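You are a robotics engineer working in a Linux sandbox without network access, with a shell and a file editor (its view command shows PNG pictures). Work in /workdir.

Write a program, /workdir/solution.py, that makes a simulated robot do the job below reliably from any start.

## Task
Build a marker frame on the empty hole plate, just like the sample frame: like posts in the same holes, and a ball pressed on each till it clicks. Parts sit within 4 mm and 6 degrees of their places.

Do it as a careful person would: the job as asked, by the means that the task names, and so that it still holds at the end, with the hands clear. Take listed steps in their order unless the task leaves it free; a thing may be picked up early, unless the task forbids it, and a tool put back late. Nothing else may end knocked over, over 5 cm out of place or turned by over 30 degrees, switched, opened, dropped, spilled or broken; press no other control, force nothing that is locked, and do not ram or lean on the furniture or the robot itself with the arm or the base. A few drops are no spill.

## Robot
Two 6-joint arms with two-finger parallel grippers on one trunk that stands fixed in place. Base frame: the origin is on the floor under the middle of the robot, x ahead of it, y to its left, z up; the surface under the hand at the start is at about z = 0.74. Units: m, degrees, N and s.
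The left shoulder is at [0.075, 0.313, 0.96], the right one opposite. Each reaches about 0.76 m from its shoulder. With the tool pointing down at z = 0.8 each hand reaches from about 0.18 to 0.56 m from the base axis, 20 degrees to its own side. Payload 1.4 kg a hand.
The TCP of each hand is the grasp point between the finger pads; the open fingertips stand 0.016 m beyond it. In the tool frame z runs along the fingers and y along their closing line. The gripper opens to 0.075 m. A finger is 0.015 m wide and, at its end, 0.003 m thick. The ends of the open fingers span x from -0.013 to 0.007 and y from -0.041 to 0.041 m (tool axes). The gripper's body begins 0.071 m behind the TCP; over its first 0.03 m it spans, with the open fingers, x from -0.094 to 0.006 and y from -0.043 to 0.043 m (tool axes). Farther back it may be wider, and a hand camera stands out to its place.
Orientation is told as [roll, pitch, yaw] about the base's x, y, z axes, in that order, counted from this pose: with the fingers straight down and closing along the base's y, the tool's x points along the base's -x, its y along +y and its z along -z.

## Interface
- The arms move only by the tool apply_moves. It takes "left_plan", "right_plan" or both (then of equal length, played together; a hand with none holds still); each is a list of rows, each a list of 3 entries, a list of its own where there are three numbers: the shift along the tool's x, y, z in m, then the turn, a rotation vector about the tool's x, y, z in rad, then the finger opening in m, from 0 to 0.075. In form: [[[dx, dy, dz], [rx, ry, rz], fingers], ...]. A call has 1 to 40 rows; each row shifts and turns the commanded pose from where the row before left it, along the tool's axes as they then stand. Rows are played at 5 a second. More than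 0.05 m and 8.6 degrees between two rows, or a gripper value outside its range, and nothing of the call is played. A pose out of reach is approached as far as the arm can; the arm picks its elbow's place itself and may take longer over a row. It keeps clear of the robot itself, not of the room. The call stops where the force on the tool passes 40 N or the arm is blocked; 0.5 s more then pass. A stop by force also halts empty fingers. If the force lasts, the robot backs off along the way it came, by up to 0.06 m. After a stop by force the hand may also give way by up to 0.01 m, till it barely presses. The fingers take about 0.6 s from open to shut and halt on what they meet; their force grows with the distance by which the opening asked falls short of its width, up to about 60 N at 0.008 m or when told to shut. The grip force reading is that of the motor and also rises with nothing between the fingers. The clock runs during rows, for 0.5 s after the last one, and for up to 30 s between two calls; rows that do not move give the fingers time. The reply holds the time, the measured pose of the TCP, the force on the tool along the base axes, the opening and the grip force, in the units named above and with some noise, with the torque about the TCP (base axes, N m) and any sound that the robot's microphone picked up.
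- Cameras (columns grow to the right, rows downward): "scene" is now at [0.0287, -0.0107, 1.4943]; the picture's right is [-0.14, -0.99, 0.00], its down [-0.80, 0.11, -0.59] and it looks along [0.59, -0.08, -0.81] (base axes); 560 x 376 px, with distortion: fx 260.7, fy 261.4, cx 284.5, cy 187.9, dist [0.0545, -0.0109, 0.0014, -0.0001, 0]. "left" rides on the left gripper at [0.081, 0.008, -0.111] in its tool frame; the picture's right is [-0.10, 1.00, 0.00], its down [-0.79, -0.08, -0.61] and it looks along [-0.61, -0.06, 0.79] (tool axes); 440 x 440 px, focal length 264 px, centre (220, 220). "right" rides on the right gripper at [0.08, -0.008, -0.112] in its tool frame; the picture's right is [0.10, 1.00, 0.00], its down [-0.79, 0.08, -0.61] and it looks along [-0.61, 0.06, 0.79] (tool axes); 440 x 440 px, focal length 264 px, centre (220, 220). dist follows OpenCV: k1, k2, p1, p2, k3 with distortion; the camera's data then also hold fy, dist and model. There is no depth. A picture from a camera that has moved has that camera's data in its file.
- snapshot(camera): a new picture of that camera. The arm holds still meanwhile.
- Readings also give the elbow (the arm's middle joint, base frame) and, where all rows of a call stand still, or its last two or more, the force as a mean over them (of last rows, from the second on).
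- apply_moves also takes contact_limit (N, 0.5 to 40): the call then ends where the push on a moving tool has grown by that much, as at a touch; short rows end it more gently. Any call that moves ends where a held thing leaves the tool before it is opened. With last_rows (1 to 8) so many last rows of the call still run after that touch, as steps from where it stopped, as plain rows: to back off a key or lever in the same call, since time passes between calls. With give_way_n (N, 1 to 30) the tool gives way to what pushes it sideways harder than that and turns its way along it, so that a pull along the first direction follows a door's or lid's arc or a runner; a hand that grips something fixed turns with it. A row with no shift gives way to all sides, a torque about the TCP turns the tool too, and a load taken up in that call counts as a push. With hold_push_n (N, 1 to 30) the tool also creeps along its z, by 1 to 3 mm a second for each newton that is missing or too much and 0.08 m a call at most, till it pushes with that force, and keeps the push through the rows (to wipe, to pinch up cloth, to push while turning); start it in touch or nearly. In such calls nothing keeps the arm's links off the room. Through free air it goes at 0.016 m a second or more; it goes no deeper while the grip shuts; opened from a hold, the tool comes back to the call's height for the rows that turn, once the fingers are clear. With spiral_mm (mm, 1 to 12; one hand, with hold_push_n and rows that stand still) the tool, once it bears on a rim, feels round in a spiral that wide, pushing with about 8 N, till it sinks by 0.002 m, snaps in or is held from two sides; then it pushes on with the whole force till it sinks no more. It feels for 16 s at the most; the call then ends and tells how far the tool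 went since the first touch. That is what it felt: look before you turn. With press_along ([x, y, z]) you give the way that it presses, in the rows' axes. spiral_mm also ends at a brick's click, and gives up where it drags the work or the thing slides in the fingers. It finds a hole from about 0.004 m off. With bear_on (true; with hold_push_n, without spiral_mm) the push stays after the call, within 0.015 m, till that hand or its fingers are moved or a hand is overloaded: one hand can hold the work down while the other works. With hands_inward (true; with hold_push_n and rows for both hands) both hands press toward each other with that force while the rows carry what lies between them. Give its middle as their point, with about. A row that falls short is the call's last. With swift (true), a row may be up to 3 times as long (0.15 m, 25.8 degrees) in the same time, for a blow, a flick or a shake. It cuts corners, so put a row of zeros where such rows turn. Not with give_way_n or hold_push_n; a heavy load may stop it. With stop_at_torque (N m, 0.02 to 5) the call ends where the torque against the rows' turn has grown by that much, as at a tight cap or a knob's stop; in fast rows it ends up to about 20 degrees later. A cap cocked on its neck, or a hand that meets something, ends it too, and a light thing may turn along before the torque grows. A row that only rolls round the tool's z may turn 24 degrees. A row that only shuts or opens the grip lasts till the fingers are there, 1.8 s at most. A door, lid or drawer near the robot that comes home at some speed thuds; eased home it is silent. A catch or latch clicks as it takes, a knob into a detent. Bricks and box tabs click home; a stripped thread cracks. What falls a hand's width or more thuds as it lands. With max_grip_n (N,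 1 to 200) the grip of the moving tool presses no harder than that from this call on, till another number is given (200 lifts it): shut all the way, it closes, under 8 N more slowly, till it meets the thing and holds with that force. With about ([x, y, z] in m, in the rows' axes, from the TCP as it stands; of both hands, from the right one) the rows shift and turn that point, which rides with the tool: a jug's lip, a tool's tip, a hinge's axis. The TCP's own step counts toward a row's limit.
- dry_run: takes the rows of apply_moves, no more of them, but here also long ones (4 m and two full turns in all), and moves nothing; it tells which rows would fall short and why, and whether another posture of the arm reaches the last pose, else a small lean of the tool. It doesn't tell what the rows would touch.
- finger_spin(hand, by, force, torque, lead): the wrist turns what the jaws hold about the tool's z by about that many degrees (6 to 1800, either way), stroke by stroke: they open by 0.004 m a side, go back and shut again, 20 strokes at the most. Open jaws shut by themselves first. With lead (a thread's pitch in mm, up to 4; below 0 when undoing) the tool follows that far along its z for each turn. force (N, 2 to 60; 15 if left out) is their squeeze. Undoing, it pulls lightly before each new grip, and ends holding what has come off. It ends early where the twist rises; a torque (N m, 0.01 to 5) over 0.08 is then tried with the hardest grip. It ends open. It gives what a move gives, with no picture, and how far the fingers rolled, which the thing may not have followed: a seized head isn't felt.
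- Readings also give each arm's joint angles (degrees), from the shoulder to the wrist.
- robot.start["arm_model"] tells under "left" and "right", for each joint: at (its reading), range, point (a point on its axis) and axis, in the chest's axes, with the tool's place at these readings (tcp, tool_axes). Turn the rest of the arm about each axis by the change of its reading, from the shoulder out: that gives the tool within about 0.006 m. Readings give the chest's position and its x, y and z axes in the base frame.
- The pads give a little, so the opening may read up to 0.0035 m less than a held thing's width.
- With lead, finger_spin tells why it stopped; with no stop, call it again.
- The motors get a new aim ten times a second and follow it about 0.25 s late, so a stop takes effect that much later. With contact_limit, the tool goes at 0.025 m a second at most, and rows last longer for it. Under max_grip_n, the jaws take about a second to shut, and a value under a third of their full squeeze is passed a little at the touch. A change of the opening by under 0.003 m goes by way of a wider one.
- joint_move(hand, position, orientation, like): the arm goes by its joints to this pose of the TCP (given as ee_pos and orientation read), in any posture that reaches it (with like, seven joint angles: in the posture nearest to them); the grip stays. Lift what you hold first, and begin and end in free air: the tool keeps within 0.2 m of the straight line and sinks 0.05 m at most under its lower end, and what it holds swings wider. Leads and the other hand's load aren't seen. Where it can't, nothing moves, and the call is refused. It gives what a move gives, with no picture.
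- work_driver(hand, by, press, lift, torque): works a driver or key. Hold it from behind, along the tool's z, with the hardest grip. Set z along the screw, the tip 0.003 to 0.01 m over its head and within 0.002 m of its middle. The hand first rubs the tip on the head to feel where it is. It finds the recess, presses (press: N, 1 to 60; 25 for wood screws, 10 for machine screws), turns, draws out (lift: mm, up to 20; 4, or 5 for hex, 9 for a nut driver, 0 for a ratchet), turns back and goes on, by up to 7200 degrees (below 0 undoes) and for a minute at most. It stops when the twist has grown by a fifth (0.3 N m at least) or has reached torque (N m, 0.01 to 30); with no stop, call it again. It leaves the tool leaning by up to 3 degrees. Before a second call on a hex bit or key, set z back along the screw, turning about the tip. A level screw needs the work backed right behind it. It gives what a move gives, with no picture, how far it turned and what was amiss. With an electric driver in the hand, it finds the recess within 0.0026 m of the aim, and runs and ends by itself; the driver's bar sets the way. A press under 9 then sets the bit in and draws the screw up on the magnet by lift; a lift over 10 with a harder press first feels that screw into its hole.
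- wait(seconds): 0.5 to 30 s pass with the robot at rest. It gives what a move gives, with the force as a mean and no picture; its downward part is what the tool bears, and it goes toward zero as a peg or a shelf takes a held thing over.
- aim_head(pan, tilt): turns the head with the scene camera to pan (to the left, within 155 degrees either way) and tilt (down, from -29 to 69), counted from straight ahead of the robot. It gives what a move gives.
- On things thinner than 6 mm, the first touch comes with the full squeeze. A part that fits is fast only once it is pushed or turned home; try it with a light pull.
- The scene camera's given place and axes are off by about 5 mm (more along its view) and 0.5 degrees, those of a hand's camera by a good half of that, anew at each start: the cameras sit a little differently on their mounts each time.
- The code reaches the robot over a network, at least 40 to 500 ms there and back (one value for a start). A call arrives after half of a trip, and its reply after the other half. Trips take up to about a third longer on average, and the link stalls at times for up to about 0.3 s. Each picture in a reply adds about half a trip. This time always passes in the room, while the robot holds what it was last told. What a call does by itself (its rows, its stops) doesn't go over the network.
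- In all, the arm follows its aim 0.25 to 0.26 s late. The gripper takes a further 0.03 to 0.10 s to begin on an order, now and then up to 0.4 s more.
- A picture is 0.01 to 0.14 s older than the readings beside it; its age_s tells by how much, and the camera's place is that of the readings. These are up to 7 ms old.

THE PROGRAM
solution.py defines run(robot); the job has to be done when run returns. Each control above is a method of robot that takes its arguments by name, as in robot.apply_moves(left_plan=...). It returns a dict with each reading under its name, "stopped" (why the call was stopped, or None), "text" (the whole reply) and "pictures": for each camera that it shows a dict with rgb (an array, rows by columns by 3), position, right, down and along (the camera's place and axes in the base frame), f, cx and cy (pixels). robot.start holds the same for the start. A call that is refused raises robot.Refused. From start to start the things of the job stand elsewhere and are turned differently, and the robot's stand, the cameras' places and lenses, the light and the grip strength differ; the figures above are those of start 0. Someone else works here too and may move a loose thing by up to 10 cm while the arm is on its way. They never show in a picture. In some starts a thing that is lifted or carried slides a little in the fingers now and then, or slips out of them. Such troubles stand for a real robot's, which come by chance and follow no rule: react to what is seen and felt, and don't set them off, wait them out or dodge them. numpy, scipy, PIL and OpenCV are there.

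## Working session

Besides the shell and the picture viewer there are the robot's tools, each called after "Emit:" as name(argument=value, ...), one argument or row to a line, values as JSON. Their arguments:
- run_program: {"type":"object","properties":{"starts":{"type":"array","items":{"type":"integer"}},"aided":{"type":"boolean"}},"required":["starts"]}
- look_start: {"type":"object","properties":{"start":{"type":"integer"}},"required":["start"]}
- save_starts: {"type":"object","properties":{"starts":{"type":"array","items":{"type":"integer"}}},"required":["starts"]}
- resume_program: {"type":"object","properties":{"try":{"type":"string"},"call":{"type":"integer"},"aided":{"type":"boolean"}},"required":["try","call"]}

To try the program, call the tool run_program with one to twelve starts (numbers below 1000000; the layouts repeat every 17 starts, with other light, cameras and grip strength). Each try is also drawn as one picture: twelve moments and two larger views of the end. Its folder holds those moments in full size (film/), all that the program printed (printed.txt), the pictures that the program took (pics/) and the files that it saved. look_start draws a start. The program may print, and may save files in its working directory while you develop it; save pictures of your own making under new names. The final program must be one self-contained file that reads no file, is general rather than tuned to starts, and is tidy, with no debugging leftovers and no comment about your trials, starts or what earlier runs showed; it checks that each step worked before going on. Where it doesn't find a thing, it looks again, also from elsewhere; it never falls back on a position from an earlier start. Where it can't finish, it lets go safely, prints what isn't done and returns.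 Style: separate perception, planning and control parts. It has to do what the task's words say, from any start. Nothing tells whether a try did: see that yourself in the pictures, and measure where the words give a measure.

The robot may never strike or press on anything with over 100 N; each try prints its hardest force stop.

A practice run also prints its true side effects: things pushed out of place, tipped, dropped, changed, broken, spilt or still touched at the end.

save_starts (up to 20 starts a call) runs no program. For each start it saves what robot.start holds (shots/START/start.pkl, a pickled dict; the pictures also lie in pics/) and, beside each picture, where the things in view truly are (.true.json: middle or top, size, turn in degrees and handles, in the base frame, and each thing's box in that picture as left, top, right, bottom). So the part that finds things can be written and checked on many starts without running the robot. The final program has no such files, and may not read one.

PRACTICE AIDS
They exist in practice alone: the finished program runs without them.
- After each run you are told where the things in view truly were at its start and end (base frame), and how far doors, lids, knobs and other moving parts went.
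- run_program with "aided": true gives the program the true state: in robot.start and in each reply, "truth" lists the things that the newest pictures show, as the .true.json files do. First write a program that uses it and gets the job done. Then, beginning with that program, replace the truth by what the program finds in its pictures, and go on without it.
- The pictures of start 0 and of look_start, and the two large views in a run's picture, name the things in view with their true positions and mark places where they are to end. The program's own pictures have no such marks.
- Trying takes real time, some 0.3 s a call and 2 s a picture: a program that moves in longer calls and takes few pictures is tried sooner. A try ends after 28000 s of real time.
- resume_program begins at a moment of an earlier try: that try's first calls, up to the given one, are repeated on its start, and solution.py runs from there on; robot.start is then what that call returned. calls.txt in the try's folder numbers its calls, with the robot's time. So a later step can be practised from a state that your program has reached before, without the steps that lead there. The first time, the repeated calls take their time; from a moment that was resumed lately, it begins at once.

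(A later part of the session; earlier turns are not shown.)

```bash
cd /workdir; sed -n 308,520p src/p2_see.py
```

```text
def find_bulky_things(view):
    """Large coloured patches, as (pose of the highest that their top may be, half size)."""
    chart = Chart(view, WORK_AREA[0], WORK_AREA[1] + [0.3, 0.4], 3 * MM, TABLE_Z)
    found = []
    for colour in ("red", "yellow", "blue"):
        mask = (chart.draw(view.likeness[colour]) > 0.2).astype(np.uint8)
        mask = cv2.morphologyEx(mask, cv2.MORPH_CLOSE, np.ones((5, 5)))
        mask = cv2.morphologyEx(mask, cv2.MORPH_OPEN, np.ones((9, 9)))
        for contour in cv2.findContours(mask, cv2.RETR_EXTERNAL, cv2.CHAIN_APPROX_SIMPLE)[0]:
            middle, size, angle = cv2.minAreaRect(contour)
            half = np.array(size) * chart.cell / 2
            if half.prod() > (20 * MM) ** 2:
                height = np.clip(3 * half.min() - 70 * MM, 5 * MM, 0.4)
                place = chart.low + np.array(middle) * chart.cell
                found.append((level_pose(*place, TABLE_Z + height, angle * DEG), half))
    return found


# =============================================================================
# Perception: posts, balls and fingertips
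# =============================================================================

BEVEL = 0.4 * MM        # how much its rounded rims shorten a post's outline
COLOUR_FRINGE = 0.7     # pixels by which colour fades out inside an outline
GLOW = 0.1              # pixels by which a pale ball looks larger than it is


def silhouette_scores(view, kind, middles, axes, likeness):
    """For many placements of a part: its colour within the outline, less that round it."""
    rays = unit(middles - view.eye)
    slant = dot(axes, rays)[:, None]
    lengthwise = unit(axes - rays * slant + 1e-6)
    crosswise = np.cross(rays, lengthwise) * kind.radius
    if kind is BALL:
        half_length = kind.radius
        circle = heading(np.arange(10) * 36 * DEG)[:, :2]
        inside, outside = np.vstack([0.3 * circle[::2], 0.75 * circle]), 1.35 * circle
    else:
        half_length = kind.body / 2 * np.sqrt(1 - slant ** 2) + kind.radius * np.abs(slant)
        inside = grid_of(np.linspace(-0.8, 0.8, 6), [-0.55, 0, 0.55])
        outside = np.vstack([grid_of([-0.5, 0, 0.5], [-1.6, 1.6]), grid_of([-1.25, 1.25], [-0.4, 0.4])])

    def mean_at(pattern):
        points = (middles[:, None] + (lengthwise * half_length)[:, None] * pattern[:, :1]
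                  + crosswise[:, None] * pattern[:, 1:])
        return sample(likeness, view.project(points)).mean(1)

    return mean_at(inside) - 0.6 * mean_at(outside)


def spot_part(view, kind, seed, reach, step, support, likeness):
    """How a part best stands, and a post best lies, near the line of sight through seed.

    Returns (score, part) for each, the better first.
    """
    floor = support(view.at_height(seed, PLATE_Z + kind.body / 2))
    shifts = np.pad(grid_of(*[spread(reach, step)] * 2), ((0, 0), (0, 1)))

    def best(axis, z, bonus=0.0):
        middles = view.at_height(seed, z) + shifts
        scores = silhouette_scores(view, kind, middles, np.broadcast_to(axis, middles.shape), likeness)
        return scores.max() + bonus, Part(kind, middles[scores.argmax()] - axis * kind.body / 2, axis)

    if kind is BALL:
        return [best(UP, floor + BALL.below)]
    standing = best(UP, max(floor, TABLE_Z + kind.below) + kind.body / 2, 0.1)
    lying = max((best(axis, floor + kind.radius) for axis in heading(np.arange(0, 180, 12) * DEG)), key=score_of)
    return sorted([standing, lying], key=score_of, reverse=True)


def paint_out(view, likeness, part, grow):
    """Remove a part's outline from a colour map, so that it is not found again."""
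    ends = view.project(np.array([part.origin, part.at(part.kind.body)]))
    depth = dot(part.middle - view.eye, view.camera.rot[:, Z])
    width = 2 * part.kind.radius * view.focal[0] / max(depth, 0.05) + 2 * grow
    start, end = (tuple(int(v) for v in np.clip(np.round(16 * p), -1e5, 1e5)) for p in ends)
    cv2.line(likeness, start, end, 0.0, int(np.ceil(width)), cv2.LINE_8, 4)


def likeness_without(view, kind, known):
    likeness = view.likeness[kind.colour].copy()
    for part in known:
        if part.kind is kind:
            paint_out(view, likeness, part, 1.5)
    return likeness


def spot_parts(view, kind, support, known):
    """All that looks like a part of this kind, with scores, other than those known."""
    likeness = likeness_without(view, kind, known)
    chart = Chart(view, *WORK_AREA, 2 * MM, PLATE_Z + kind.body / 2)
    blur = 0.6 * kind.radius / chart.cell
    untried = chart.shown.copy()
    found = []
    for _ in range(40):
        drawing = chart.draw(likeness)
        blobs = (cv2.GaussianBlur(drawing, (0, 0), blur)
                 - cv2.GaussianBlur(drawing, (0, 0), 3 * blur)) * untried
        if blobs.max() < 0.17:
            break
        seed = chart.points[np.unravel_index(blobs.argmax(), blobs.shape)]
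        score, part = spot_part(view, kind, seed, 8 * MM + kind.body / 2, 1.5 * MM, support, likeness)[0]
        untried[norm(chart.points - seed) < 2 * kind.radius] = 0
        if score > 0.45:
            found.append((score, part))
            paint_out(view, likeness, part, 1.5)
    return found


def arc(centre, radius, toward, sideways, angles):
    """Points and tangents of a circle, the angles counted from the direction toward."""
    cos, sin = np.cos(angles)[:, None], np.sin(angles)[:, None]
    return centre + radius * (cos * toward + sin * sideways), cos * sideways - sin * toward


def cylinder_outline(eye, part, low, high, radius):
    """The two sides of a cylinder on the part's axis, and a maker of arcs round it."""
    offset = eye - part.origin
    level = offset - dot(offset, part.axis) * part.axis
    toward = unit(level + 1e-9)
    sideways = np.cross(part.axis, toward)
    edge = np.arccos(min(radius / norm(level), 0.9))
    heights = np.linspace(low + 2 * MM, high - 2 * MM, 4 + int((high - low) / (8 * MM)))
    feet = arc(part.origin, radius, toward, sideways, np.array([-edge, edge]))[0]
    points = (feet[:, None] + heights[:, None] * part.axis).reshape(-1, 3)

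    def rim(height, far, angles, rim_radius=radius):
        return arc(part.at(height), rim_radius, -toward if far else toward, sideways,
                   np.array(angles) * DEG)

    return (points, np.broadcast_to(part.axis, points.shape)), rim


def outline(eye, part, viewpoint):
    """The edges of a part as (contrast, points, tangents, a point on their bright side).

    Which edges there are follows from viewpoint, the eye's height along the part's axis.
    """
    kind = part.kind
    whole, flanks = np.linspace(-65, 65, 11), [-70, -56, -42, 42, 56, 70]
    if kind is BALL:
        ray = part.origin - eye
        shrink = kind.radius / norm(ray)
        limb = arc(part.origin - unit(ray) * kind.radius * shrink,
                   kind.radius * np.sqrt(1 - shrink ** 2), *across(unit(ray)),
                   np.arange(40) * 9 * DEG)
        neck = -np.sqrt(kind.radius ** 2 - SOCKET_RADIUS ** 2)
        sides, rim = cylinder_outline(eye, part, -kind.below, neck, SOCKET_RADIUS)
        inner = part.at((neck - kind.below) / 2)
        return [("any", *limb, part.origin), ("dark", *sides, inner),
                ("dark", *rim(-kind.below, viewpoint < -kind.below, whole), inner),
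                ("dark", *rim(neck, False, whole[2:-2]), part.at(-2 * kind.below))]
    sides, rim = cylinder_outline(eye, part, 0, kind.body, kind.radius)
    over, under = viewpoint > kind.body, viewpoint < 0
    pieces = [(*sides, part.middle),
              (*rim(BEVEL, under, flanks if under else whole), part.middle),
              (*rim(kind.body - BEVEL, over, flanks if over else whole), part.middle)]
    return [(kind.colour, *piece) for piece in pieces]


def clear_of_itself(eye, part, contrast, points):
    """Whether points of a ball's outline are not hidden by its own sphere or socket."""
    if part.kind is not BALL:
        return np.ones(len(points), bool)
    offsets = points - part.origin
    if contrast == "any":
        return angle_between(offsets, -part.axis) > 44 * DEG
    rays = unit(points - eye)
    behind = dot(offsets, rays)
    return (behind < -1 * MM) | (norm(offsets - rays * behind[:, None]) > BALL.radius + 1.2 * MM)


def find_edges(view, contrast, pixels, normals, reach):
    """Along each normal: how far off the strongest fitting edge lies, and if there is one."""
    steps = spread(reach + 1.5, 0.25)
    profile = sample(view.contrast[contrast], pixels[:, None] + normals[:, None] * steps[:, None])
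    fall = profile[:, :-4] - profile[:, 4:]
    energy = norm(fall) if contrast == "any" else np.maximum(fall, 0)
    steps = steps[2:-2]
    peak = np.argmax(energy * np.exp(-0.5 * (steps / (reach + 0.5)) ** 2) * (np.abs(steps) <= reach), 1)
    strength = energy[np.arange(len(peak)), peak]
    weight = (np.clip(energy - 0.5 * strength[:, None], 0, None) + 1e-9) \
        * (np.abs(steps - steps[peak][:, None]) <= 1.5)
    found = strength > (0.07 if contrast == "dark" else 0.035)
    if contrast == "dark":
        within = pixels + normals * (steps[peak][:, None] - 2)
        found &= sample(view.likeness["dark"], within) > 0.6
    return weight @ steps / weight.sum(1), found


@dataclass(frozen=True)
class Doubt:
    """How far a guess may be off: across, sideways and along its axis, and in two leans."""
    shift: tuple
    lean: tuple


def fit_part(view, guess, doubt, sideways=None, start=None, reaches=(4, 2.5, 1.5)):
    """Fit a part's outline to the picture.  Returns it and the share of edges that agree."""
    sideways = across(guess.axis)[0] if sideways is None else sideways
    forth = unit(np.cross(sideways, guess.axis))
    frame = np.array([forth, np.cross(guess.axis, forth), guess.axis])
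    shift, lean = np.array(doubt.shift), np.array(doubt.lean)
    viewpoint = dot(view.eye - guess.origin, guess.axis)

    def placed(values):
        return Part(guess.kind, guess.origin + (values[:3] * shift) @ frame,
                    unit(guess.axis + (values[3:5] * lean) @ frame[:2]))

    values = np.zeros(6)
    if start is not None:
```

```bash
cd /workdir; cat src/p4_ctrl.py
```

```text
# =============================================================================
# Control
# =============================================================================

class Setback(Exception):
    """A step did not work; the job has to look again and go on from there."""


STIFFNESS = np.array([80.0, 80.0, 80.0, 10.0, 10.0, 10.0])
PAD_GIVE = 1.7 * MM


class Arm:
    """One arm with its gripper and camera.  Poses given to it are true ones.

    Its joints are soft and stick.  Long moves therefore lead each joint by its
    friction, and fine ones are made of short pulses; both learn as they go.
    """

    def __init__(self, robot, name, calibration):
        self.robot, self.name, self.side = robot, name, SIDES[name]
        self.calibration = calibration
        self.friction = np.ones(6)
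        self.stiction = np.array([[0, 0.15, 0, 0.35, 0.3, 0],          # going back
                                  [0, 0.4, 0, 0.35, 0.3, 0]]) * DEG      # going forth
        self.opening, self.clicked = FULL_OPENING, False
        self.held = self.errand = None    # the part in the fingers (tool frame), and its slot
        self._read(robot.start)
        self.aim, self.aim_known = forward(self.q, self.side), False
        self.picture = robot.start["pictures"][name]
        self.table = table_colour(self.picture["rgb"])
        self.given_camera = self.camera = forward(self.q, self.side).inverse() @ camera_pose(self.picture)

    @property
    def model(self):
        return self.calibration.models[self.side]

    @property
    def pose(self):
        return self.model.pose(self.q)

    def _read(self, reply):
        rot = Rotation.from_euler("xyz", reply[self.name + "_orientation"], degrees=True).as_matrix()
        pose = Pose(rot @ TOOL_DOWN, np.array(reply[self.name + "_ee_pos"]))
        angles = np.delete(reply[self.name + "_joint angles"], 2) * DEG
        self.q = blend(angles, 0.04 * DEG, pose, 0.04 * DEG, self.side)
        self.width = reply[self.name + "_opening"]
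        self.force = np.array(reply[self.name + "_force"])  # dbg
        self.clicked |= "snap" in (reply.get("heard") or "")
        self.reply = reply

    def look(self):
        """Take a picture; again if its camera data show that the arm has crept since it was read."""
        for _ in range(3):
            self.picture = self.robot.snapshot(camera=self.name)["pictures"][self.name]
            expected = forward(self.q, self.side) @ self.given_camera
            if norm(turn_vector(camera_pose(self.picture).rot @ expected.rot.T)) < 0.27 * DEG:
                break
            note(self, "CREPT")  # dbg
            self._read(self.robot.wait(seconds=0.5))
        return self.view()

    def view(self):
        """The last picture, placed by what is now known of the arm."""
        return View(self.picture, self.pose @ self.camera, self.table, self.pose, self.width)

    def holds(self, part):
        """Whether the fingers are as far apart as a part of the tool frame asks."""
        endwise = abs(part.axis[Y]) > 0.6
        return -2.5 * MM < self.width + PAD_GIVE - 2 * part.kind.radius < (11 if endwise else 2.5) * MM

    def anchor(self):
        """Make the commanded pose known again by commanding one outright."""
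        pose = forward(self.lead(self.q), self.side)
        angles = Rotation.from_matrix(pose.rot @ TOOL_DOWN).as_euler("xyz", degrees=True)
        try:
            self._read(self.robot.joint_move(hand=self.name, position=pose.pos.tolist(),
                                             orientation=angles.tolist(),
                                             like=self.reply[self.name + "_joint angles"]))
        except self.robot.Refused as refusal:
            print(f"the {self.name} arm goes on from its last aim: {refusal}")
        else:
            self.aim, self.aim_known = pose, True

    def play(self, aims, opening=None):
        """Command these joint angles, one row each.  Returns whether all were played."""
        if not self.aim_known:
            self.anchor()
        self.opening = self.opening if opening is None else opening
        rows, poses, last = [], [], self.aim
        for aim in np.clip(aims, JOINT_RANGE[0] - 7 * DEG, JOINT_RANGE[1] + 5 * DEG):
            goal = forward(aim, self.side)
            size = max(norm(goal.pos - last.pos) / (49 * MM), norm(turn_vector(last.rot.T @ goal.rot)) / (8.5 * DEG))
            for left in range(int(size) + 1, 0, -1):
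                shift = np.round((goal.pos - last.pos) @ last.rot / left, 4)
                swing = np.round(turn_vector(last.rot.T @ goal.rot) / left, 4)
                last = last @ Pose(turn(swing), shift)
                rows.append([shift.tolist(), swing.tolist(), float(self.opening)])
                poses.append(last)
        for first in range(0, len(rows), 40):
            self._read(self.robot.apply_moves(**{self.name + "_plan": rows[first:first + 40]}))
            self.aim = poses[:first + 40][-1]
            if self.reply["stopped"] or "out of reach" in self.reply["text"]:
                self.aim, self.aim_known = forward(self.q, self.side), False
                note(self, "STOPPED", self.reply["stopped"], self.reply["text"][:200].replace("\n", " "))  # dbg
                return False
        return True

    def lead(self, q, way=0):
        """The aims with which joints at q go back (-1), rest (0) or go forth (1)."""
        back, forth = sliding_lag(q)
        return q + (forth - back) / 2 + way * self.friction * (forth + back) / 2

    def follow(self, path, opening=None, learn=True):
        """Move through these joint angles."""
        steps = np.diff(np.vstack([self.q, path]), axis=0)
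        way = np.clip(steps / (0.08 * DEG), -1, 1)
        aims = self.lead(path, way)
        if not self.play(np.vstack([aims, aims[-1], aims[-1], self.lead(path[-1])]), opening):
            raise Setback(f"the {self.name} arm was stopped: {self.reply['stopped'] or 'out of reach'}")
        if learn and np.any(np.abs(path[-1] - self.q) > np.array([1, 1, 1.5, 2, 2, 2]) * DEG):
            note(self, "OFF", (path[-1] - self.q) / DEG)  # dbg
            self.aim_known = False
        elif learn and len(path) > 3:
            sure = np.abs(way[-3:].mean(0)) > 0.99
            self.friction += 0.2 * sure * np.clip((path[-1] - self.q) / (aims[-1] - path[-1] + 1e-9), -0.4, 0.4)

    def go_straight(self, pose, opening=None, step=12 * MM, learn=True):
        path = self.model.joints(straight(self.pose, pose, step))
        if not in_range(path, 6 * DEG).all():
            raise Setback(f"the {self.name} arm does not reach")
        self.follow(path, opening, learn)

    def rise(self, height, step=12 * MM):
        """Go straight up, as far as the arm reaches."""
        path = self.model.joints(straight(self.pose, self.pose.shifted(height * UP), step))
        path = path[np.logical_and.accumulate(in_range(path, 8 * DEG))]
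        if len(path):
            self.follow(path, learn=False)

    def travel(self, pose, blocks, opening=None):
        points = hand_points(self.opening if self.held is None else 2 * self.held.kind.radius)
        if self.held is not None:
            points = np.vstack([points, part_points(self.held)])
        path = route(self.model, self.pose, pose, blocks, points)
        if path is None:
            raise Setback(f"the {self.name} arm finds no way")
        self.follow(path, opening)

    def nudge(self, change, pulse, shares, learn=True):
        """Shift some joints a little, by a pulse past their friction; each share of it lasts one row."""
        start, way = self.q, np.sign(change)
        going = (way > 0).astype(int), JOINTS
        pushes = [self.lead(start, way) + way * (self.stiction[going] + share * pulse) for share in shares]
        self.play([self.lead(start), *pushes, self.lead(start + change)])
        if learn and np.any((way == 0) & (np.abs(self.q - start) > np.array([1, 1, 1.5, 3, 3, 3]) * 0.3 * DEG)):
            note(self, "CREEP", (self.q - start) / DEG)  # dbg
            self.aim_known = False
        elif learn:
            short = pulse * (1 - (self.q - start) / (change + 1e-9))
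            self.stiction[going] += np.clip(0.5 * short, -0.3 * DEG, 0.3 * DEG)
            self.stiction = np.clip(self.stiction, -0.6 * DEG, 1.2 * DEG)

    def course(self, point, place):
        """What takes a point of the tool to a place, by shoulder and wrist alone.

        Returns the joints' changes and the way that the point goes with each.
        """
        slopes = jacobian(self.q, self.side, point)[:3]
        used = [SHOULDER_JOINT, WRIST_PITCH, WRIST_YAW]
        change = np.zeros(6)
        change[used] = np.linalg.solve(slopes[:, used], place - self.pose.place(point))
        return change, change * norm(slopes.T)

    def dip(self, point, way, to_touch=False):
        """Swing the arm from the shoulder, so that a point of the tool goes this far down; gently if to a touch."""
        lever = norm(jacobian(self.q, self.side, point)[:3, SHOULDER_JOINT])
        change = (JOINTS == SHOULDER_JOINT) * way / lever
        shares = (0.2, 0.4, 0.6, 0.8, 1, 1) if to_touch else (1, 1, 1)
        self.nudge(change, np.abs(change) / 0.9, shares, learn=not to_touch)

    def steer(self, point, place, heights, tolerance):
        """Bring a point of the tool to where a dip, between the two heights long, ends at place.

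        Returns whether it was there already, or as near as it will get.
        """
        futile = 0
        for attempt in range(4):
            change, ways = self.course(point, place)
            height = ways[SHOULDER_JOINT]
            astray = (np.abs(ways) > tolerance) & (JOINTS != SHOULDER_JOINT)
            note(self, "steer", ways[[1, 3, 4]] / MM)  # dbg
            if not heights[0] < height < heights[1] + 8 * MM * astray.any():
                way = height - np.mean(heights)
                self.dip(point, way)
                sunk = height - self.course(point, place)[1][SHOULDER_JOINT]
                futile = futile + 1 if sunk < way / 4 and way > 0 else 0
                if futile == 2 and height > heights[1] + 3 * MM:
                    raise Setback(f"something is in the way of the {self.name} hand")
                if futile == 2:
                    return True
            elif astray.any():
                change = np.clip(change, -2 * DEG, 2 * DEG) * astray
                self.nudge(change, 2.3 * DEG * np.abs(change / DEG) ** 0.75, [1])
            else:
                return attempt == 0
        return False

    def rest(self, opening=None):
        """Stay where the arm is, without pushing."""
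        self.play([self.lead(self.q)] * 2, opening)

    def push(self, point, force):
        """Bear for a moment with this force at a point of the tool."""
        give = jacobian(self.q, self.side, point)[:3].T @ force / STIFFNESS
        aim = self.lead(self.q, np.clip(give / (0.3 * DEG), -1, 1) * (STIFFNESS > 20)) + give
        self.play([self.q + 0.6 * (aim - self.q), aim, aim, aim])

    def drag(self, shift):
        """Pull what the fingers hold along the table, making up for the joints' give."""
        most = np.array([5, 3, 3, 14, 10, 5]) * DEG
        end = self.pose.shifted(shift - 1 * MM * UP)
        aim = self.lead(self.q)
        for goal in [*self.model.joints(straight(self.pose, end, 4 * MM)), self.model.joints(end)]:
            aim = goal + np.clip(aim - self.q, -most, most) - 0.3 * (goal - self.q)
            self.play([aim, aim])
            note(self, "drag", (self.pose.pos - end.pos) / MM, (aim - self.q) / DEG, self.force)  # dbg
        self.rest()
```

```bash
cd /workdir; sed -n 1,300p src/p5_job.py
```

```text
# =============================================================================
# The job: keeping track of the table
# =============================================================================

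HEAD_AIMS = ((0, 55), (15, 60), (-15, 60), (0, 45))


def same_place(first, second, shift, swing):
    return (norm(first.pos - second.pos) < shift
            and norm(turn_vector(first.rot @ second.rot.T)) < swing)


def same_part(first, second, shift):
    return first.kind is second.kind and norm((first.middle - second.middle)[:2]) < shift


class Scout:
    """Looks with the head and the hands, and keeps the layout up to date."""

    def __init__(self, robot):
        self.robot = robot
        self.calibration = Calibration()
        self.arms = {side: Arm(robot, name, self.calibration) for name, side in SIDES.items()}
        self.head_shift = np.zeros(3)
        self.layout, self.prepared = None, False
        self.studied = []    # loose parts as a hand's camera has seen them
        self.ghosts = []     # what the head takes for parts, though a hand's camera saw none

    def update(self, **changes):
        self.layout = replace(self.layout, **changes)

    def park(self, arm):
        arm.travel(park_pose(arm.side), [TABLE, ROBOT_BODY] if self.layout is None else self.layout.blocks())
        arm.anchor()

    def head_view(self):
        picture = self.robot.snapshot(camera="scene")["pictures"]["scene"]
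        return View(picture, camera_pose(picture).shifted(self.head_shift), table_colour(picture["rgb"]))

    def read_task(self):
        """Find the empty plate and the sample, and read the sample until two looks agree."""
        earlier = []
        for pan, tilt in HEAD_AIMS:
            self.robot.aim_head(pan=pan, tilt=tilt)
            for _ in range(2):
                view = self.head_view()
                plates = sorted(((plate, read_pattern(view, plate)) for plate in find_plates(view)),
                                key=lambda found: len(found[1]))
                if len(plates) < 2 or not plates[1][1]:
                    continue
                (plate, _), (model, pattern) = plates
                if pattern in earlier:
                    slots = tuple(Slot(kind, hole, post) for hole, post in pattern.items() for kind in (post, BALL))
                    self.layout = Layout(Block(*find_table(view)), plate, model, slots)
                    self.calibration.place_plate(plate)
                    return
                earlier.append(pattern)
        raise Setback("the plate and the sample frame were not both found")

    def survey(self):
        """Take stock with the head camera.  Returns the plate as it shows there, or None."""
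        view = self.head_view()
        found, seen = find_plates(view), [None, None]
        gaps = np.array([[norm(new.pos - old.pos) for new in found] for old in self.layout.plates])
        for old, new in zip(*linear_sum_assignment(gaps)):
            if gaps[old, new] < 0.15:
                seen[old] = found[new]
        plate, model = (new or old for new, old in zip(seen, self.layout.plates))
        holders = find_holders(view)
        holders += [old for old in self.layout.holders if all(norm(old.pos - new.pos) > 0.1 for new in holders)]
        self.update(plate=plate, sample=model, holders=tuple(holders[:2]), clutter=tuple(find_bulky_things(view)))
        self.note_loose(self.studied + [part for part in self.loose_parts(view)
                                        if not any(same_part(part, ghost, 6 * MM) for ghost in self.ghosts)])
        note(None, "survey", len(found), *self.layout.loose)  # dbg
        self.update(plate=self.calibration.plate)
        return seen[0]

    def follow_plate(self):
        """Survey, and start afresh from there if the plate has been moved.  Returns whether it has."""
        seen = self.survey()
        if seen is None or same_place(seen, self.layout.plate, 7 * MM, 4 * DEG):
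            return False
        note(None, "PLATE MOVED", (seen.pos - self.layout.plate.pos) / MM, (seen.yaw - self.layout.plate.yaw) / DEG)  # dbg
        self.calibration.place_plate(seen, 5 * MM)
        self.update(plate=self.calibration.plate)
        return True

    def loose_parts(self, view):
        layout = self.layout
        parts = find_loose_parts(view, layout.support, layout.mounted(), layout.plates, layout.clutter)
        return [part for part in parts if layout.on_table(part)]

    def note_loose(self, parts):
        """Keep these as the loose parts; of two at one place, the first."""
        kept = []
        for part in parts:
            if not any(same_part(part, other, 16 * MM) for other in kept):
                kept.append(part)
        self.update(loose=tuple(kept))

    def replace_part(self, old, new):
        """Forget a loose part, or learn of one, or both."""
        self.studied = [part for part in (new, *self.studied) if part is not None and part is not old]
        self.note_loose(self.studied + [part for part in self.layout.loose if part is not old])

    def find_camera(self, arm):
        """Find how the hand's camera sits on its mount, from where it sees the fingertips."""
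        shifts = []
        for yaw in (0, -20, -35, 15, -50):
            pose = Pose(tool_rotation(0.0, arm.side * yaw * DEG), np.array([0.3, 0.38 * arm.side, 0.9]))
            arm.travel(pose, self.layout.blocks(), FULL_OPENING)
            arm.look()
            arm.table = table_colour(arm.picture["rgb"])
            shift = camera_shift(arm.view())
            note(arm, "shift", None if shift is None else shift / MM)  # dbg
            if shift is not None:
                if any(norm(shift - other) < 1 * MM for other in shifts):
                    shifts = [shift]
                    break
                shifts.append(shift)
        if shifts:
            arm.camera = arm.given_camera.shifted(np.median(shifts, axis=0))

    def sight_plate(self, arm, least_rings, rough=False, learn=True):
        """Look at the plate and learn from it.  Returns it as this arm now sees it, or None.

        A rough look is one of an arm that is hardly calibrated yet.
        """
        view, expected = arm.look(), self.layout.plate
        reach = (20 * MM + 0.15 * norm(view.eye - expected.pos)) if rough else 15 * MM
        sight = None if rough else track_plate(view, expected, least_rings)
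        sight = sight or locate_plate(view, expected, max(least_rings, 4), reach)
        if sight is None:
            note(arm, "plate not seen")  # dbg
            return None
        note(arm, "plate", sight.rings, (sight.pose.pos - self.calibration.plate.pos) / MM, turn_vector(sight.pose.rot @ self.calibration.plate.rot.T) / DEG)  # dbg
        if learn:
            self.calibration.learn(arm.side, arm.q, view.tool, sight)
            self.update(plate=self.calibration.plate)
        return arm.pose @ view.tool.inverse() @ sight.pose

    def tour(self, arm, count):
        """Take the arm through postures from which it sees the plate, stopping at each."""
        for q in viewing_postures(arm.model, self.layout.plate, self.layout.blocks(), count):
            arm.travel(arm.model.pose(q), self.layout.blocks())
            yield
        self.park(arm)

    def calibrate(self, arm):
        """Learn the arm's errors from the plate; returns whether it was seen often enough."""
        sights = 0
        for _ in self.tour(arm, 6):
            sights += self.sight_plate(arm, 6, rough=sights < 3) is not None
        return sights >= 4

    def prepare(self):
        """Read the task, then calibrate the arms on a plate that stays in its place meanwhile."""
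        for arm in self.arms.values():
            self.park(arm)
        self.read_task()
        before = self.survey() or self.layout.plate
        for arm in self.arms.values():
            self.find_camera(arm)
            self.park(arm)
        waiting = list(self.arms.values())
        for _ in range(3):
            waiting = [arm for arm in waiting if not self.calibrate(arm)]
            after = self.survey() or before
            if same_place(before, after, 5 * MM, 3 * DEG) and same_place(self.layout.plate, after, 30 * MM, 4 * DEG):
                self.head_shift += self.layout.plate.pos - after.pos
                after = self.layout.plate
                if not waiting:
                    break
            else:
                waiting = waiting or list(self.arms.values())
                self.calibration.place_plate(after)
                self.update(plate=after)
            before = after
        note(None, "head shift", self.head_shift / MM)  # dbg
        self.prepared = True

    def search(self):
        """Look for loose parts all over the table with the hands' cameras."""
        note(None, "SEARCH")  # dbg
        found = []
        for arm in self.arms.values():
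            for pose in search_poses(arm.side):
                if in_range(arm.model.joints(pose)):
                    arm.travel(pose, self.layout.blocks(), FULL_OPENING)
                    found += self.loose_parts(arm.look())
            self.park(arm)
        found.sort(key=lambda part: not part.upright)
        self.note_loose(found + self.studied)
        self.studied, self.ghosts = list(self.layout.loose), []
        self.follow_plate()

    def inspect(self):
        """Look at the frame from several sides, and note which parts are in their places.

        A ball that is there but has not clicked counts as a loose one.
        """
        covers_seen = []
        for arm in self.arms.values():
            for _ in self.tour(arm, 2):
                plate = self.sight_plate(arm, 3)
                if plate is not None:
                    covers_seen.append([colour_cover(arm.view(), slot.on(plate)) for slot in self.layout.slots])
        for slot, shares in zip(self.layout.slots, np.transpose(covers_seen)):
            shares, part = shares[~np.isnan(shares)], slot.on(self.layout.plate)
            note(None, "inspect", str(slot), shares)  # dbg
            if len(shares) and shares.max() < 0.3:
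                self.update(filled=self.layout.filled - {slot})
            elif len(shares) and np.median(shares) > 0.55 and slot not in self.layout.filled:
                if slot.kind is BALL:
                    self.replace_part(None, replace(part, origin=part.at(4 * MM)))
                else:
                    self.fill(slot)

    def fill(self, slot):
        self.update(filled=self.layout.filled | {slot})
        for part in self.layout.loose:
            if same_part(part, slot.on(self.layout.plate), 10 * MM):
                self.replace_part(part, None)


# =============================================================================
# The job: handling one part
# =============================================================================

PAD = np.array([0, 0, 8]) * MM
# A camera judges distance least well, so a part that does not enter is aimed nearer or farther.
AIMS_BEYOND = np.array([0, 0, -1.8, 1.6, -3.2, 3.0]) * MM


class Fitter:
    """Takes parts, and mounts them or puts them down, with one arm."""

    def __init__(self, arm, scout):
        self.arm, self.scout = arm, scout

    @property
    def layout(self):
        return self.scout.layout

    def study(self, move):
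        """Look at the part from above the planned grip; returns the view and the part as it shows."""
        arm, layout = self.arm, self.layout
        arm.travel(move.stance.tool.shifted(LOOK_LIFT * UP), layout.blocks(), pick_opening(move.stance.grip) + 6 * MM)
        view = arm.look()
        found = study_part(view, move.part, layout.support, layout.mounted(), layout.plates)
        if found is None or norm(found.middle - move.part.middle) > 12 * MM:
            self.scout.ghosts.append(move.part)
        if found is None or not layout.on_table(found):
            self.scout.replace_part(move.part, None)
            raise Setback(f"the {move.part.kind.name} is not where it was")
        self.scout.replace_part(move.part, found)
        return view, found

    def pick(self, move):
        """Take the part.  Returns False if it turns out to lie otherwise than was planned for."""
        arm, grip, kind = self.arm, move.stance.grip, move.part.kind
        far_view, found = self.study(move)
        if angle_between(found.axis, move.part.axis) > 20 * DEG or norm(found.middle - move.part.middle) > 12 * MM:
            return False

        goal = shifted_to(move.stance, found)
        arm.go_straight(goal.shifted(1 * MM * UP), pick_opening(grip))
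        heights = (-2.5 * MM, 3 * MM) if found.upright else (-1 * MM, 2 * MM)
        self.scout.replace_part(found, None)
        for _ in range(4):
            view = arm.look()
            part, agreement = measure_resting(view, found)
            note(arm, "at", agreement, part, (pinpoint(far_view.eye, found.origin, view.eye, part.origin) - part.origin) / MM)  # dbg
            if agreement < 0.35:
                raise Setback(f"the {kind.name} has moved")
            part = replace(part, origin=pinpoint(far_view.eye, found.origin, view.eye, part.origin))
            place = goal.place(PAD) + part.middle - found.middle
            if arm.steer(PAD, place, heights, np.array([0, 0, 0, 2, 1.1, 0]) * MM):
                break
        if kind is BALL:
            ball = settle_ball(view, part, found.votes, self.layout.support, self.layout.plates)
            if ball.upright != found.upright:
                self.scout.replace_part(None, ball)
                arm.rise(45 * MM)
                return False
            part = replace(part, axis=ball.axis)
        self.grasp(part)
        arm.errand = move.slot
        arm.rise(22 * MM, 6 * MM)
        return True

    def grasp(self, part):
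        """Shut the fingers.  That squares a post, and brings a part to the middle between them."""
        arm, kind = self.arm, part.kind
        held = part.moved(arm.pose.inverse())
        note(arm, "gripping", held.origin / MM, held.axis)  # dbg
        held = Part(kind, held.origin * [1, 0, 1], unit(held.axis * [1, not part.upright and kind is BALL, 1]))
        arm.rest(0.0)
        note(arm, "gripped")  # dbg
        if not arm.holds(held):
```

```bash
cd /workdir; sed -n 300,620p src/p5_job.py
```

```text
        if not arm.holds(held):
            raise Setback(f"the fingers missed the {kind.name}")
        spare = arm.width + PAD_GIVE - 2 * kind.radius
        if spare > 2.5 * MM:
            held = replace(held, origin=held.origin + [0, np.sign(held.axis[Y]) * spare / 2, 0])
        arm.held = held

    def measure_held(self, tip_height=None):
        """Refit the held part in the last picture, keeping its tip's depth unless its height is given.

        Returns whether the part showed.
        """
        arm = self.arm
        view, guess = arm.view(), arm.held.moved(arm.pose)
        if not arm.holds(arm.held):
            raise Setback(f"the {guess.kind.name} has slipped out")
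        part = refit_held(view, guess)
        if part is None:
            return False
        ray = unit(part.tip - view.eye)
        if tip_height is None:
            tip = view.eye + ray * dot(guess.tip - view.eye, ray)
        else:
            tip = view.at_height(part.tip, tip_height)
        held = replace(guess, origin=guess.origin + tip - guess.tip).moved(arm.pose.inverse())
        note(arm, "held", (held.origin - arm.held.origin) / MM, "size cue z", (part.tip - tip)[Z] / MM, "view", angle_between(ray, -UP) / DEG)  # dbg
        arm.held = held
        return True

    def sight_slot(self, slot, lowered=False):
        """Look at the slot and the held part; returns the part as it would sit there."""
        plate = self.scout.sight_plate(self.arm, 2, learn=not lowered)
        if not self.measure_held() and not lowered:
            raise Setback(f"the {slot.kind.name} has slipped")
        if slot.kind is BALL:
            post = find_post(self.arm.view(), slot.base.on(plate or self.layout.plate), (0.3 if plate else 2) * MM)
            if post is not None:
                return Part(BALL, post.at(slot.post.body + BALL.below))
            if not lowered:
                raise Setback(f"the {slot.base} does not show")
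        if plate is None and not lowered:
            raise Setback("the plate is not where it was")
        return slot.on(plate or self.layout.plate)

    def offset(self, slot):
        """Look where the lowered part is, counted from its home."""
        home = self.sight_slot(slot, lowered=True).tip
        note(self.arm, "gap", (self.arm.pose.place(self.arm.held.tip) - home) / MM)  # dbg
        return self.arm.pose.place(self.arm.held.tip) - home

    def learn_length(self, slot, offset):
        """The part has landed on the rim, and that shows how far it truly sticks out of the fingers."""
        miss = slot.kind.stroke - offset[Z]
        note_truth(self.arm, slot)  # dbg
        if abs(miss) < 8 * MM:
            self.measure_held(self.arm.pose.place(self.arm.held.tip)[Z] + miss)

    def line_up(self, slot, beyond):
        """Bring the held part's tip over the hole or stud, or so far beyond; returns where it has to enter."""
        arm, stroke = self.arm, slot.kind.stroke
        target = self.sight_slot(slot)
        arm.go_straight(nearest_pose(arm.held, target, arm.pose).shifted((stroke + 8 * MM) * UP), step=6 * MM)
        for _ in range(8):
            mouth = self.sight_slot(slot).tip + stroke * UP
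            mouth = mouth + beyond * unit((mouth - arm.pose.place(arm.camera.pos)) * [1, 1, 0])
            if arm.steer(arm.held.tip, mouth, (3 * MM, 13 * MM), 0.8 * MM):
                break
        note_truth(arm, slot)  # dbg
        return mouth

    def enter(self, slot, beyond):
        """Line the held part up and lower it; returns whether it has gone in."""
        arm, kind = self.arm, slot.kind
        entered = kind.stroke - (1.7 * MM if kind is BALL else 3.5 * MM)
        mouth = self.line_up(slot, beyond)
        tip = arm.held.tip
        arm.dip(tip, arm.course(tip, mouth)[1][SHOULDER_JOINT] + 13 * MM, to_touch=True)
        note(arm, "dipped", (arm.pose.place(tip) - mouth) / MM)  # dbg
        offset = self.offset(slot)
        if offset[Z] >= entered:
            arm.push(tip, -5 * UP)
            note(arm, "pushed", 5, (arm.pose.place(tip) - mouth) / MM)  # dbg
            offset = self.offset(slot)
        if arm.clicked:
            return True
        if offset[Z] >= entered:
            self.learn_length(slot, offset)
            return False
        if norm(offset[:2]) > 5 * MM or (kind is BALL and offset[Z] < -1.5 * MM):
            raise Setback(f"the {slot} has gone past its place")
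        return True

    def click_home(self, slot):
        """Push a ball that is on its stud, harder and harder, till it clicks."""
        arm = self.arm
        start = arm.pose.place(arm.held.tip)
        for force in (9, 14, 18, 22, 26):
            if arm.clicked or norm(arm.pose.place(arm.held.tip) - start) > (8 + 0.5 * force) * MM:
                break
            arm.push(arm.held.tip, -force * UP)
            note(arm, "pushed", force, (arm.pose.place(arm.held.tip) - start) / MM)  # dbg
        return arm.clicked

    def press_home(self, slot):
        """Push an entered post down to its shoulder."""
        arm, home = self.arm, slot.on(self.layout.plate).tip
        arm.go_straight(arm.pose.shifted((home - arm.pose.place(arm.held.tip)) * UP), step=4 * MM, learn=False)
        for force in (4, 9):
            arm.push(arm.held.tip, -force * UP)
            note(arm, "pushed", force, (arm.pose.place(arm.held.tip) - home) / MM)  # dbg
            offset = self.offset(slot)
            if offset[Z] < 2.5 * MM:
                return True
        self.learn_length(slot, offset)
        return False

    def mount(self, move):
        """Put the held part in its slot, and keep hold of it."""
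        arm, slot = self.arm, move.slot
        arm.clicked = False
        stance = mount_stance(arm.model, move.stance.grip, slot, self.layout)
        if stance.cost >= IMPOSSIBLE:
            raise Setback(f"the {slot} is out of reach with this grip")
        goal = nearest_pose(arm.held, slot.on(self.layout.plate), stance.tool)
        arm.travel(goal.shifted((slot.kind.stroke + 24 * MM) * UP), self.layout.blocks())
        finish = self.click_home if slot.kind is BALL else self.press_home
        for beyond in AIMS_BEYOND:
            entered = self.enter(slot, beyond)
            if entered and finish(slot):
                note_truth(arm, slot)  # dbg
                arm.rest()
                return
            arm.rest()
            arm.rise(slot.kind.stroke + 8 * MM if entered else 12 * MM, 6 * MM)
        raise Setback(f"the {slot} does not go on")

    def finish(self, pull):
        """Let go of the mounted part, after shifting the plate by it if a pull is given."""
        arm, scout = self.arm, self.scout
        tip, arm.held = arm.held.tip, None
        if pull is not None:
            arm.drag(pull)
            scout.calibration.place_plate(self.layout.plate.shifted(pull), 5 * MM, 5 * DEG)
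            scout.update(plate=scout.calibration.plate)
            arm.push(tip, -4 * UP)
        self.let_go()

    def set_down(self):
        """Put the held part on a free spot of the table, from which it can go to a slot."""
        arm = self.arm
        stance = choose_spot(self.scout.calibration.models, arm.side, arm.held, self.layout, arm.errand)
        if stance is None:
            raise Setback(f"there is no spot for the {arm.held.kind.name}")
        part = arm.held.moved(stance.tool)
        note(arm, "SET DOWN", part, stance.cost)  # dbg
        arm.travel(stance.tool.shifted(20 * MM * UP), self.layout.blocks())
        arm.look()
        self.measure_held()
        for depth in np.arange(4, 20, 5) * MM:
            goal = nearest_pose(arm.held, part, arm.pose).shifted(-depth * UP)
            arm.go_straight(goal, step=3 * MM, learn=False)
            note(arm, "down", (arm.pose.place(arm.held.origin) - part.origin) / MM)  # dbg
            if (arm.pose.pos - goal.pos)[Z] > 2 * MM:
                break
        self.scout.replace_part(None, part)

    def put_away(self):
        """Set down what is held, if anything is, and let go of it in any case."""
        if self.arm.held is not None:
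            try:
                self.set_down()
            finally:
                self.let_go()

    def let_go(self):
        arm = self.arm
        arm.rest()
        arm.rest(arm.opening or min(arm.width + 22 * MM, FULL_OPENING))
        arm.held = None
        arm.rise(45 * MM)

    def back_off(self):
        """Get clear after a setback, keeping the part if the fingers still have it."""
        arm = self.arm
        if arm.held is not None and arm.holds(arm.held):
            arm.rest()
            arm.rise(40 * MM)
        elif norm(arm.pose.pos - park_pose(arm.side).pos) > 30 * MM:
            self.let_go()
        else:
            arm.held = None


# =============================================================================
# The job: the whole frame
# =============================================================================

MOST_MOVES = 45
DOUBTFUL_COST = 65


class Job:
    def __init__(self, robot):
        self.scout = Scout(robot)
        self.failures = (Setback, robot.Refused)
        self.troubles = []
        self.searched = False    # the hands have searched the table since the last part went on
        self.doubtful = False    # a failed step may have changed the frame
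        self.plate_home = None   # where the plate stood before it was first pulled

    def next_move(self):
        """Posts go first, then balls.  Where no part is found, the hands' cameras search."""
        for stage in (POSTS, [BALL]):
            while True:
                layout = self.scout.layout
                slots = [slot for slot in layout.missing
                         if slot.kind in stage and (slot.kind is not BALL or slot.base in layout.filled)]
                if not slots:
                    break
                pulled = 0.0 if self.plate_home is None else norm(layout.plate.pos - self.plate_home)
                pull = choose_pull(layout, LONGEST_PULL - pulled) if stage is POSTS else None
                handles = [slot for slot in slots if pull is not None and pulls_straight(layout, slot, pull)]
                move = choose_move(self.scout.calibration.models, layout, handles or slots, self.troubles)
                if move is not None and (move.cost < DOUBTFUL_COST or self.searched):
                    return move, pull if handles else None
                if self.searched:
                    break
                self.searched = True
                self.scout.search()
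        return None, None

    def deliver(self, fitter, move):
        """Mount the held part, a second time if the plate was moved; returns whether it is on."""
        arm = fitter.arm
        for _ in range(2):
            try:
                fitter.mount(move)
                return True
            except self.failures as setback:
                if arm.clicked and move.part.kind is BALL:
                    return True
                print(setback)
                fitter.back_off()
                self.scout.park(arm)
                if arm.held is None or not self.scout.follow_plate():
                    break
        self.troubles.append(Trouble(move.slot.on(fitter.layout.plate).origin, arm.side, move.stance.grip))
        self.doubtful = True
        return False

    def carry_out(self, move, pull):
        scout = self.scout
        fitter = Fitter(scout.arms[move.side], scout)
        taken = False
        try:
            taken = fitter.pick(move)
        finally:
            if not taken:
                self.troubles.append(Trouble(move.part.origin, move.side, move.stance.grip))
        if taken and move.direct and self.deliver(fitter, move):
            scout.fill(move.slot)
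            self.searched = False
            if pull is not None and self.plate_home is None:
                self.plate_home = scout.layout.plate.pos
            fitter.finish(pull)
        fitter.put_away()
        scout.park(fitter.arm)

    def free_hands(self):
        """Put down whatever is held, and take both hands away from the table."""
        for arm in self.scout.arms.values():
            fitter = Fitter(arm, self.scout)
            for step in (fitter.back_off, fitter.put_away, partial(self.scout.park, arm)):
                try:
                    step()
                except self.failures as setback:
                    print(setback)

    def step(self):
        """Do what is next; returns whether there was anything to do."""
        scout = self.scout
        if not scout.prepared:
            scout.prepare()
        scout.follow_plate()
        move, pull = (None, None) if self.doubtful else self.next_move()
        if move is not None:
            note(None, "MOVE", move.side, move.part, str(move.slot), tilt_of(move.stance.grip) / DEG, move.cost, move.direct, pull)  # dbg
            self.carry_out(move, pull)
            return True
        filled, doubtful, self.doubtful = scout.layout.filled, self.doubtful, False
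        scout.inspect()
        return doubtful or scout.layout.filled != filled

    def work(self):
        for _ in range(MOST_MOVES):
            try:
                if not self.step():
                    return
            except self.failures as setback:
                print(setback)
                self.free_hands()


def run(robot):
    job = Job(robot)
    job.work()
    layout = job.scout.layout
    if layout is None:
        print("Not done: the whole frame.")
    elif layout.missing:
        print("Not done: " + ", ".join(map(str, layout.missing)) + ".")
    else:
        print("The frame is complete.")
```

```bash
cd /workdir; ls dev | head -100; ls runs | wc -l; ls runs | tail -40; cat dev/shot.py; cat dev/wrap.py; cat dev/n.sh; ls runs/028_start111 | head; ls runs/028_start111/pics | head
```

```text
__pycache__
aims.py
ball4.pkl
build.sh
cal.pkl
cal_extract.py
cal_fit.py
cal_fit2.py
col.py
dbg.py
e1.py
e2.py
e3.py
e4.py
e5.py
e6.py
ed.py
ev_013_start0.pkl
ev_013_start8.pkl
exp1.py
exp2.py
exp3.py
fallback_024.py
fallback_027.py
fallback_028.py
final.py
final_solution.py
fitfk.py
gaps.py
harvest.py
jumps.py
kin.py
main.py
mont.py
n.sh
near.py
path_gap.py
plate_tr.py
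pnp0.py
r1.py
r10.py
r11.py
r12.py
r13.py
r14.py
r15.py
r16.py
r17.py
r18.py
r19.py
r2.py
r20.py
r3.py
r30.py
r4.py
r5.py
r6.py
r7.py
r8.py
r9.py
reach.py
replay.py
rings0.py
routes.py
rp.py
sheet.py
shot.py
src_v1
src_v2
src_v3
src_v4
src_v5
stats.py
stiff.py
stub_main.py
t_14.py
t_ball.py
t_ball2.py
t_ball3.py
t_ball4.py
t_ball5.py
t_ball6.py
t_bias.py
t_cal.py
t_choice.py
t_col.py
t_creep.py
t_creep2.py
t_dips.py
t_dry.py
t_dry2.py
t_hold.py
t_lean.py
t_misc.py
t_plan.py
t_route.py
t_sample.py
t_scene.py
t_share.py
t_size.py
89
025_start39
025_start41
025_start42
025_start43
025_start45
025_start48
025_start49
026_start51
026_start52
026_start54
026_start55
026_start57
026_start61
026_start63
026_start64
026_start67
027_start69
027_start70
027_start72
027_start73
027_start75
027_start76
027_start77
027_start78
027_start79
027_start81
027_start82
027_start83
028_start100
028_start101
028_start102
028_start103
028_start104
028_start105
028_start106
028_start107
028_start108
028_start109
028_start110
028_start111
"""shot.py RUN n,n,.. [scale] : the pictures taken at or before these calls, side by side"""
import sys;sys.path.insert(0,'/workdir/dev');import wrap,glob,cv2,numpy as np
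L=wrap.load(sorted(glob.glob('/workdir/runs/'+sys.argv[1]))[0]);ims=[];sc=float(sys.argv[3]) if len(sys.argv)>3 else 1
for n in map(int,sys.argv[2].split(',')):
    while not(isinstance(L[n][2],dict) and L[n][0]=='snapshot'):n-=1
    p=wrap.unpack(L[n][2])['pictures'][L[n][1]['camera']]['rgb'][...,::-1]
    if p.shape[0]==440:p=p[::-1,::-1]
    p=cv2.resize(np.ascontiguousarray(p),None,fx=sc,fy=sc,interpolation=cv2.INTER_CUBIC);cv2.putText(p,str(n),(5,20),0,0.6,(0,0,255),2);ims.append(p)
h=max(i.shape[0] for i in ims);ims=[np.pad(i,((0,h-i.shape[0]),(0,0),(0,0))) for i in ims]
cv2.imwrite('/workdir/dev/v/m.png',np.hstack(ims))
import pickle,glob,cv2,os,numpy as np
class Refused(Exception): pass
def load(run):
    L=[];out=[]
    for f in sorted(glob.glob(run+'/log*.pkl')): L+=pickle.load(open(f,'rb'))
    for n,k,r in L:
        out.append((n,k,r))
    return out
def pack(r):
    if not isinstance(r,dict) or not r.get('pictures'): return r
    return dict(r,pictures={c:dict(p,rgb=cv2.imencode('.png',p['rgb'],[cv2.IMWRITE_PNG_COMPRESSION,1])[1]) for c,p in r['pictures'].items()})
def unpack(r):
    if not isinstance(r,dict) or not r.get('pictures'): return r
    return dict(r,pictures={c:dict(p,rgb=cv2.imdecode(p['rgb'],1)) for c,p in r['pictures'].items()})
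class End(BaseException): pass
class Rec:
    """Records calls; replays the first `upto` calls of an earlier log."""
    def __init__(S,robot,run=None,upto=None):
        S.robot=robot;S.Refused=robot.Refused if robot else Refused
        S.old=load(run) if run else []
        if upto is not None:S.old=S.old[:upto+1]
        S.start=unpack(S.old[0][2]) if S.old else robot.start
        S.log=[('start',{},pack(dict(S.start)))];S.truth=None
    @property
    def n(S): return len(S.log)-1
    def __getattr__(S,name):
        def f(**k):
            if len(S.log)<len(S.old):
                n,k0,r=S.old[len(S.log)]
                if n!=name: raise End(f'replay diverged at {len(S.log)}: {n} vs {name}')
                S.log.append((n,k0,r));r=unpack(r)
                if isinstance(r,str): raise S.Refused(r)
            else:
                if S.robot is None: raise End('end of log')
                try: r=getattr(S.robot,name)(**k)
                except S.Refused as e:
                    S.log.append((name,k,str(e)));raise
                S.log.append((name,k,pack(r)))
            if r.get('truth') is not None:S.truth=r['truth']
            return r
        return f
    def save(S):
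        for i in range(0,len(S.log),120): pickle.dump(S.log[i:i+120],open('log%02d.pkl'%(i//120),'wb'))
#!/bin/bash
# n.sh RUN from to [exclude-regex]
awk -v a=$2 -v b=$3 '{n=substr($1,2)+0; if(n>=a&&n<=b)print}' /workdir/runs/$1/notes.txt | grep -Ev "holder|${4:-survey}" | cut -c1-${W:-150}
calls.txt
film
film.png
log00.pkl
log01.pkl
log02.pkl
log03.pkl
log04.pkl
main_used.py
notes.txt
000_left.json
000_left.png
000_right.json
000_right.png
000_scene.json
000_scene.png
010_scene.json
010_scene.png
011_scene.json
011_scene.png
```

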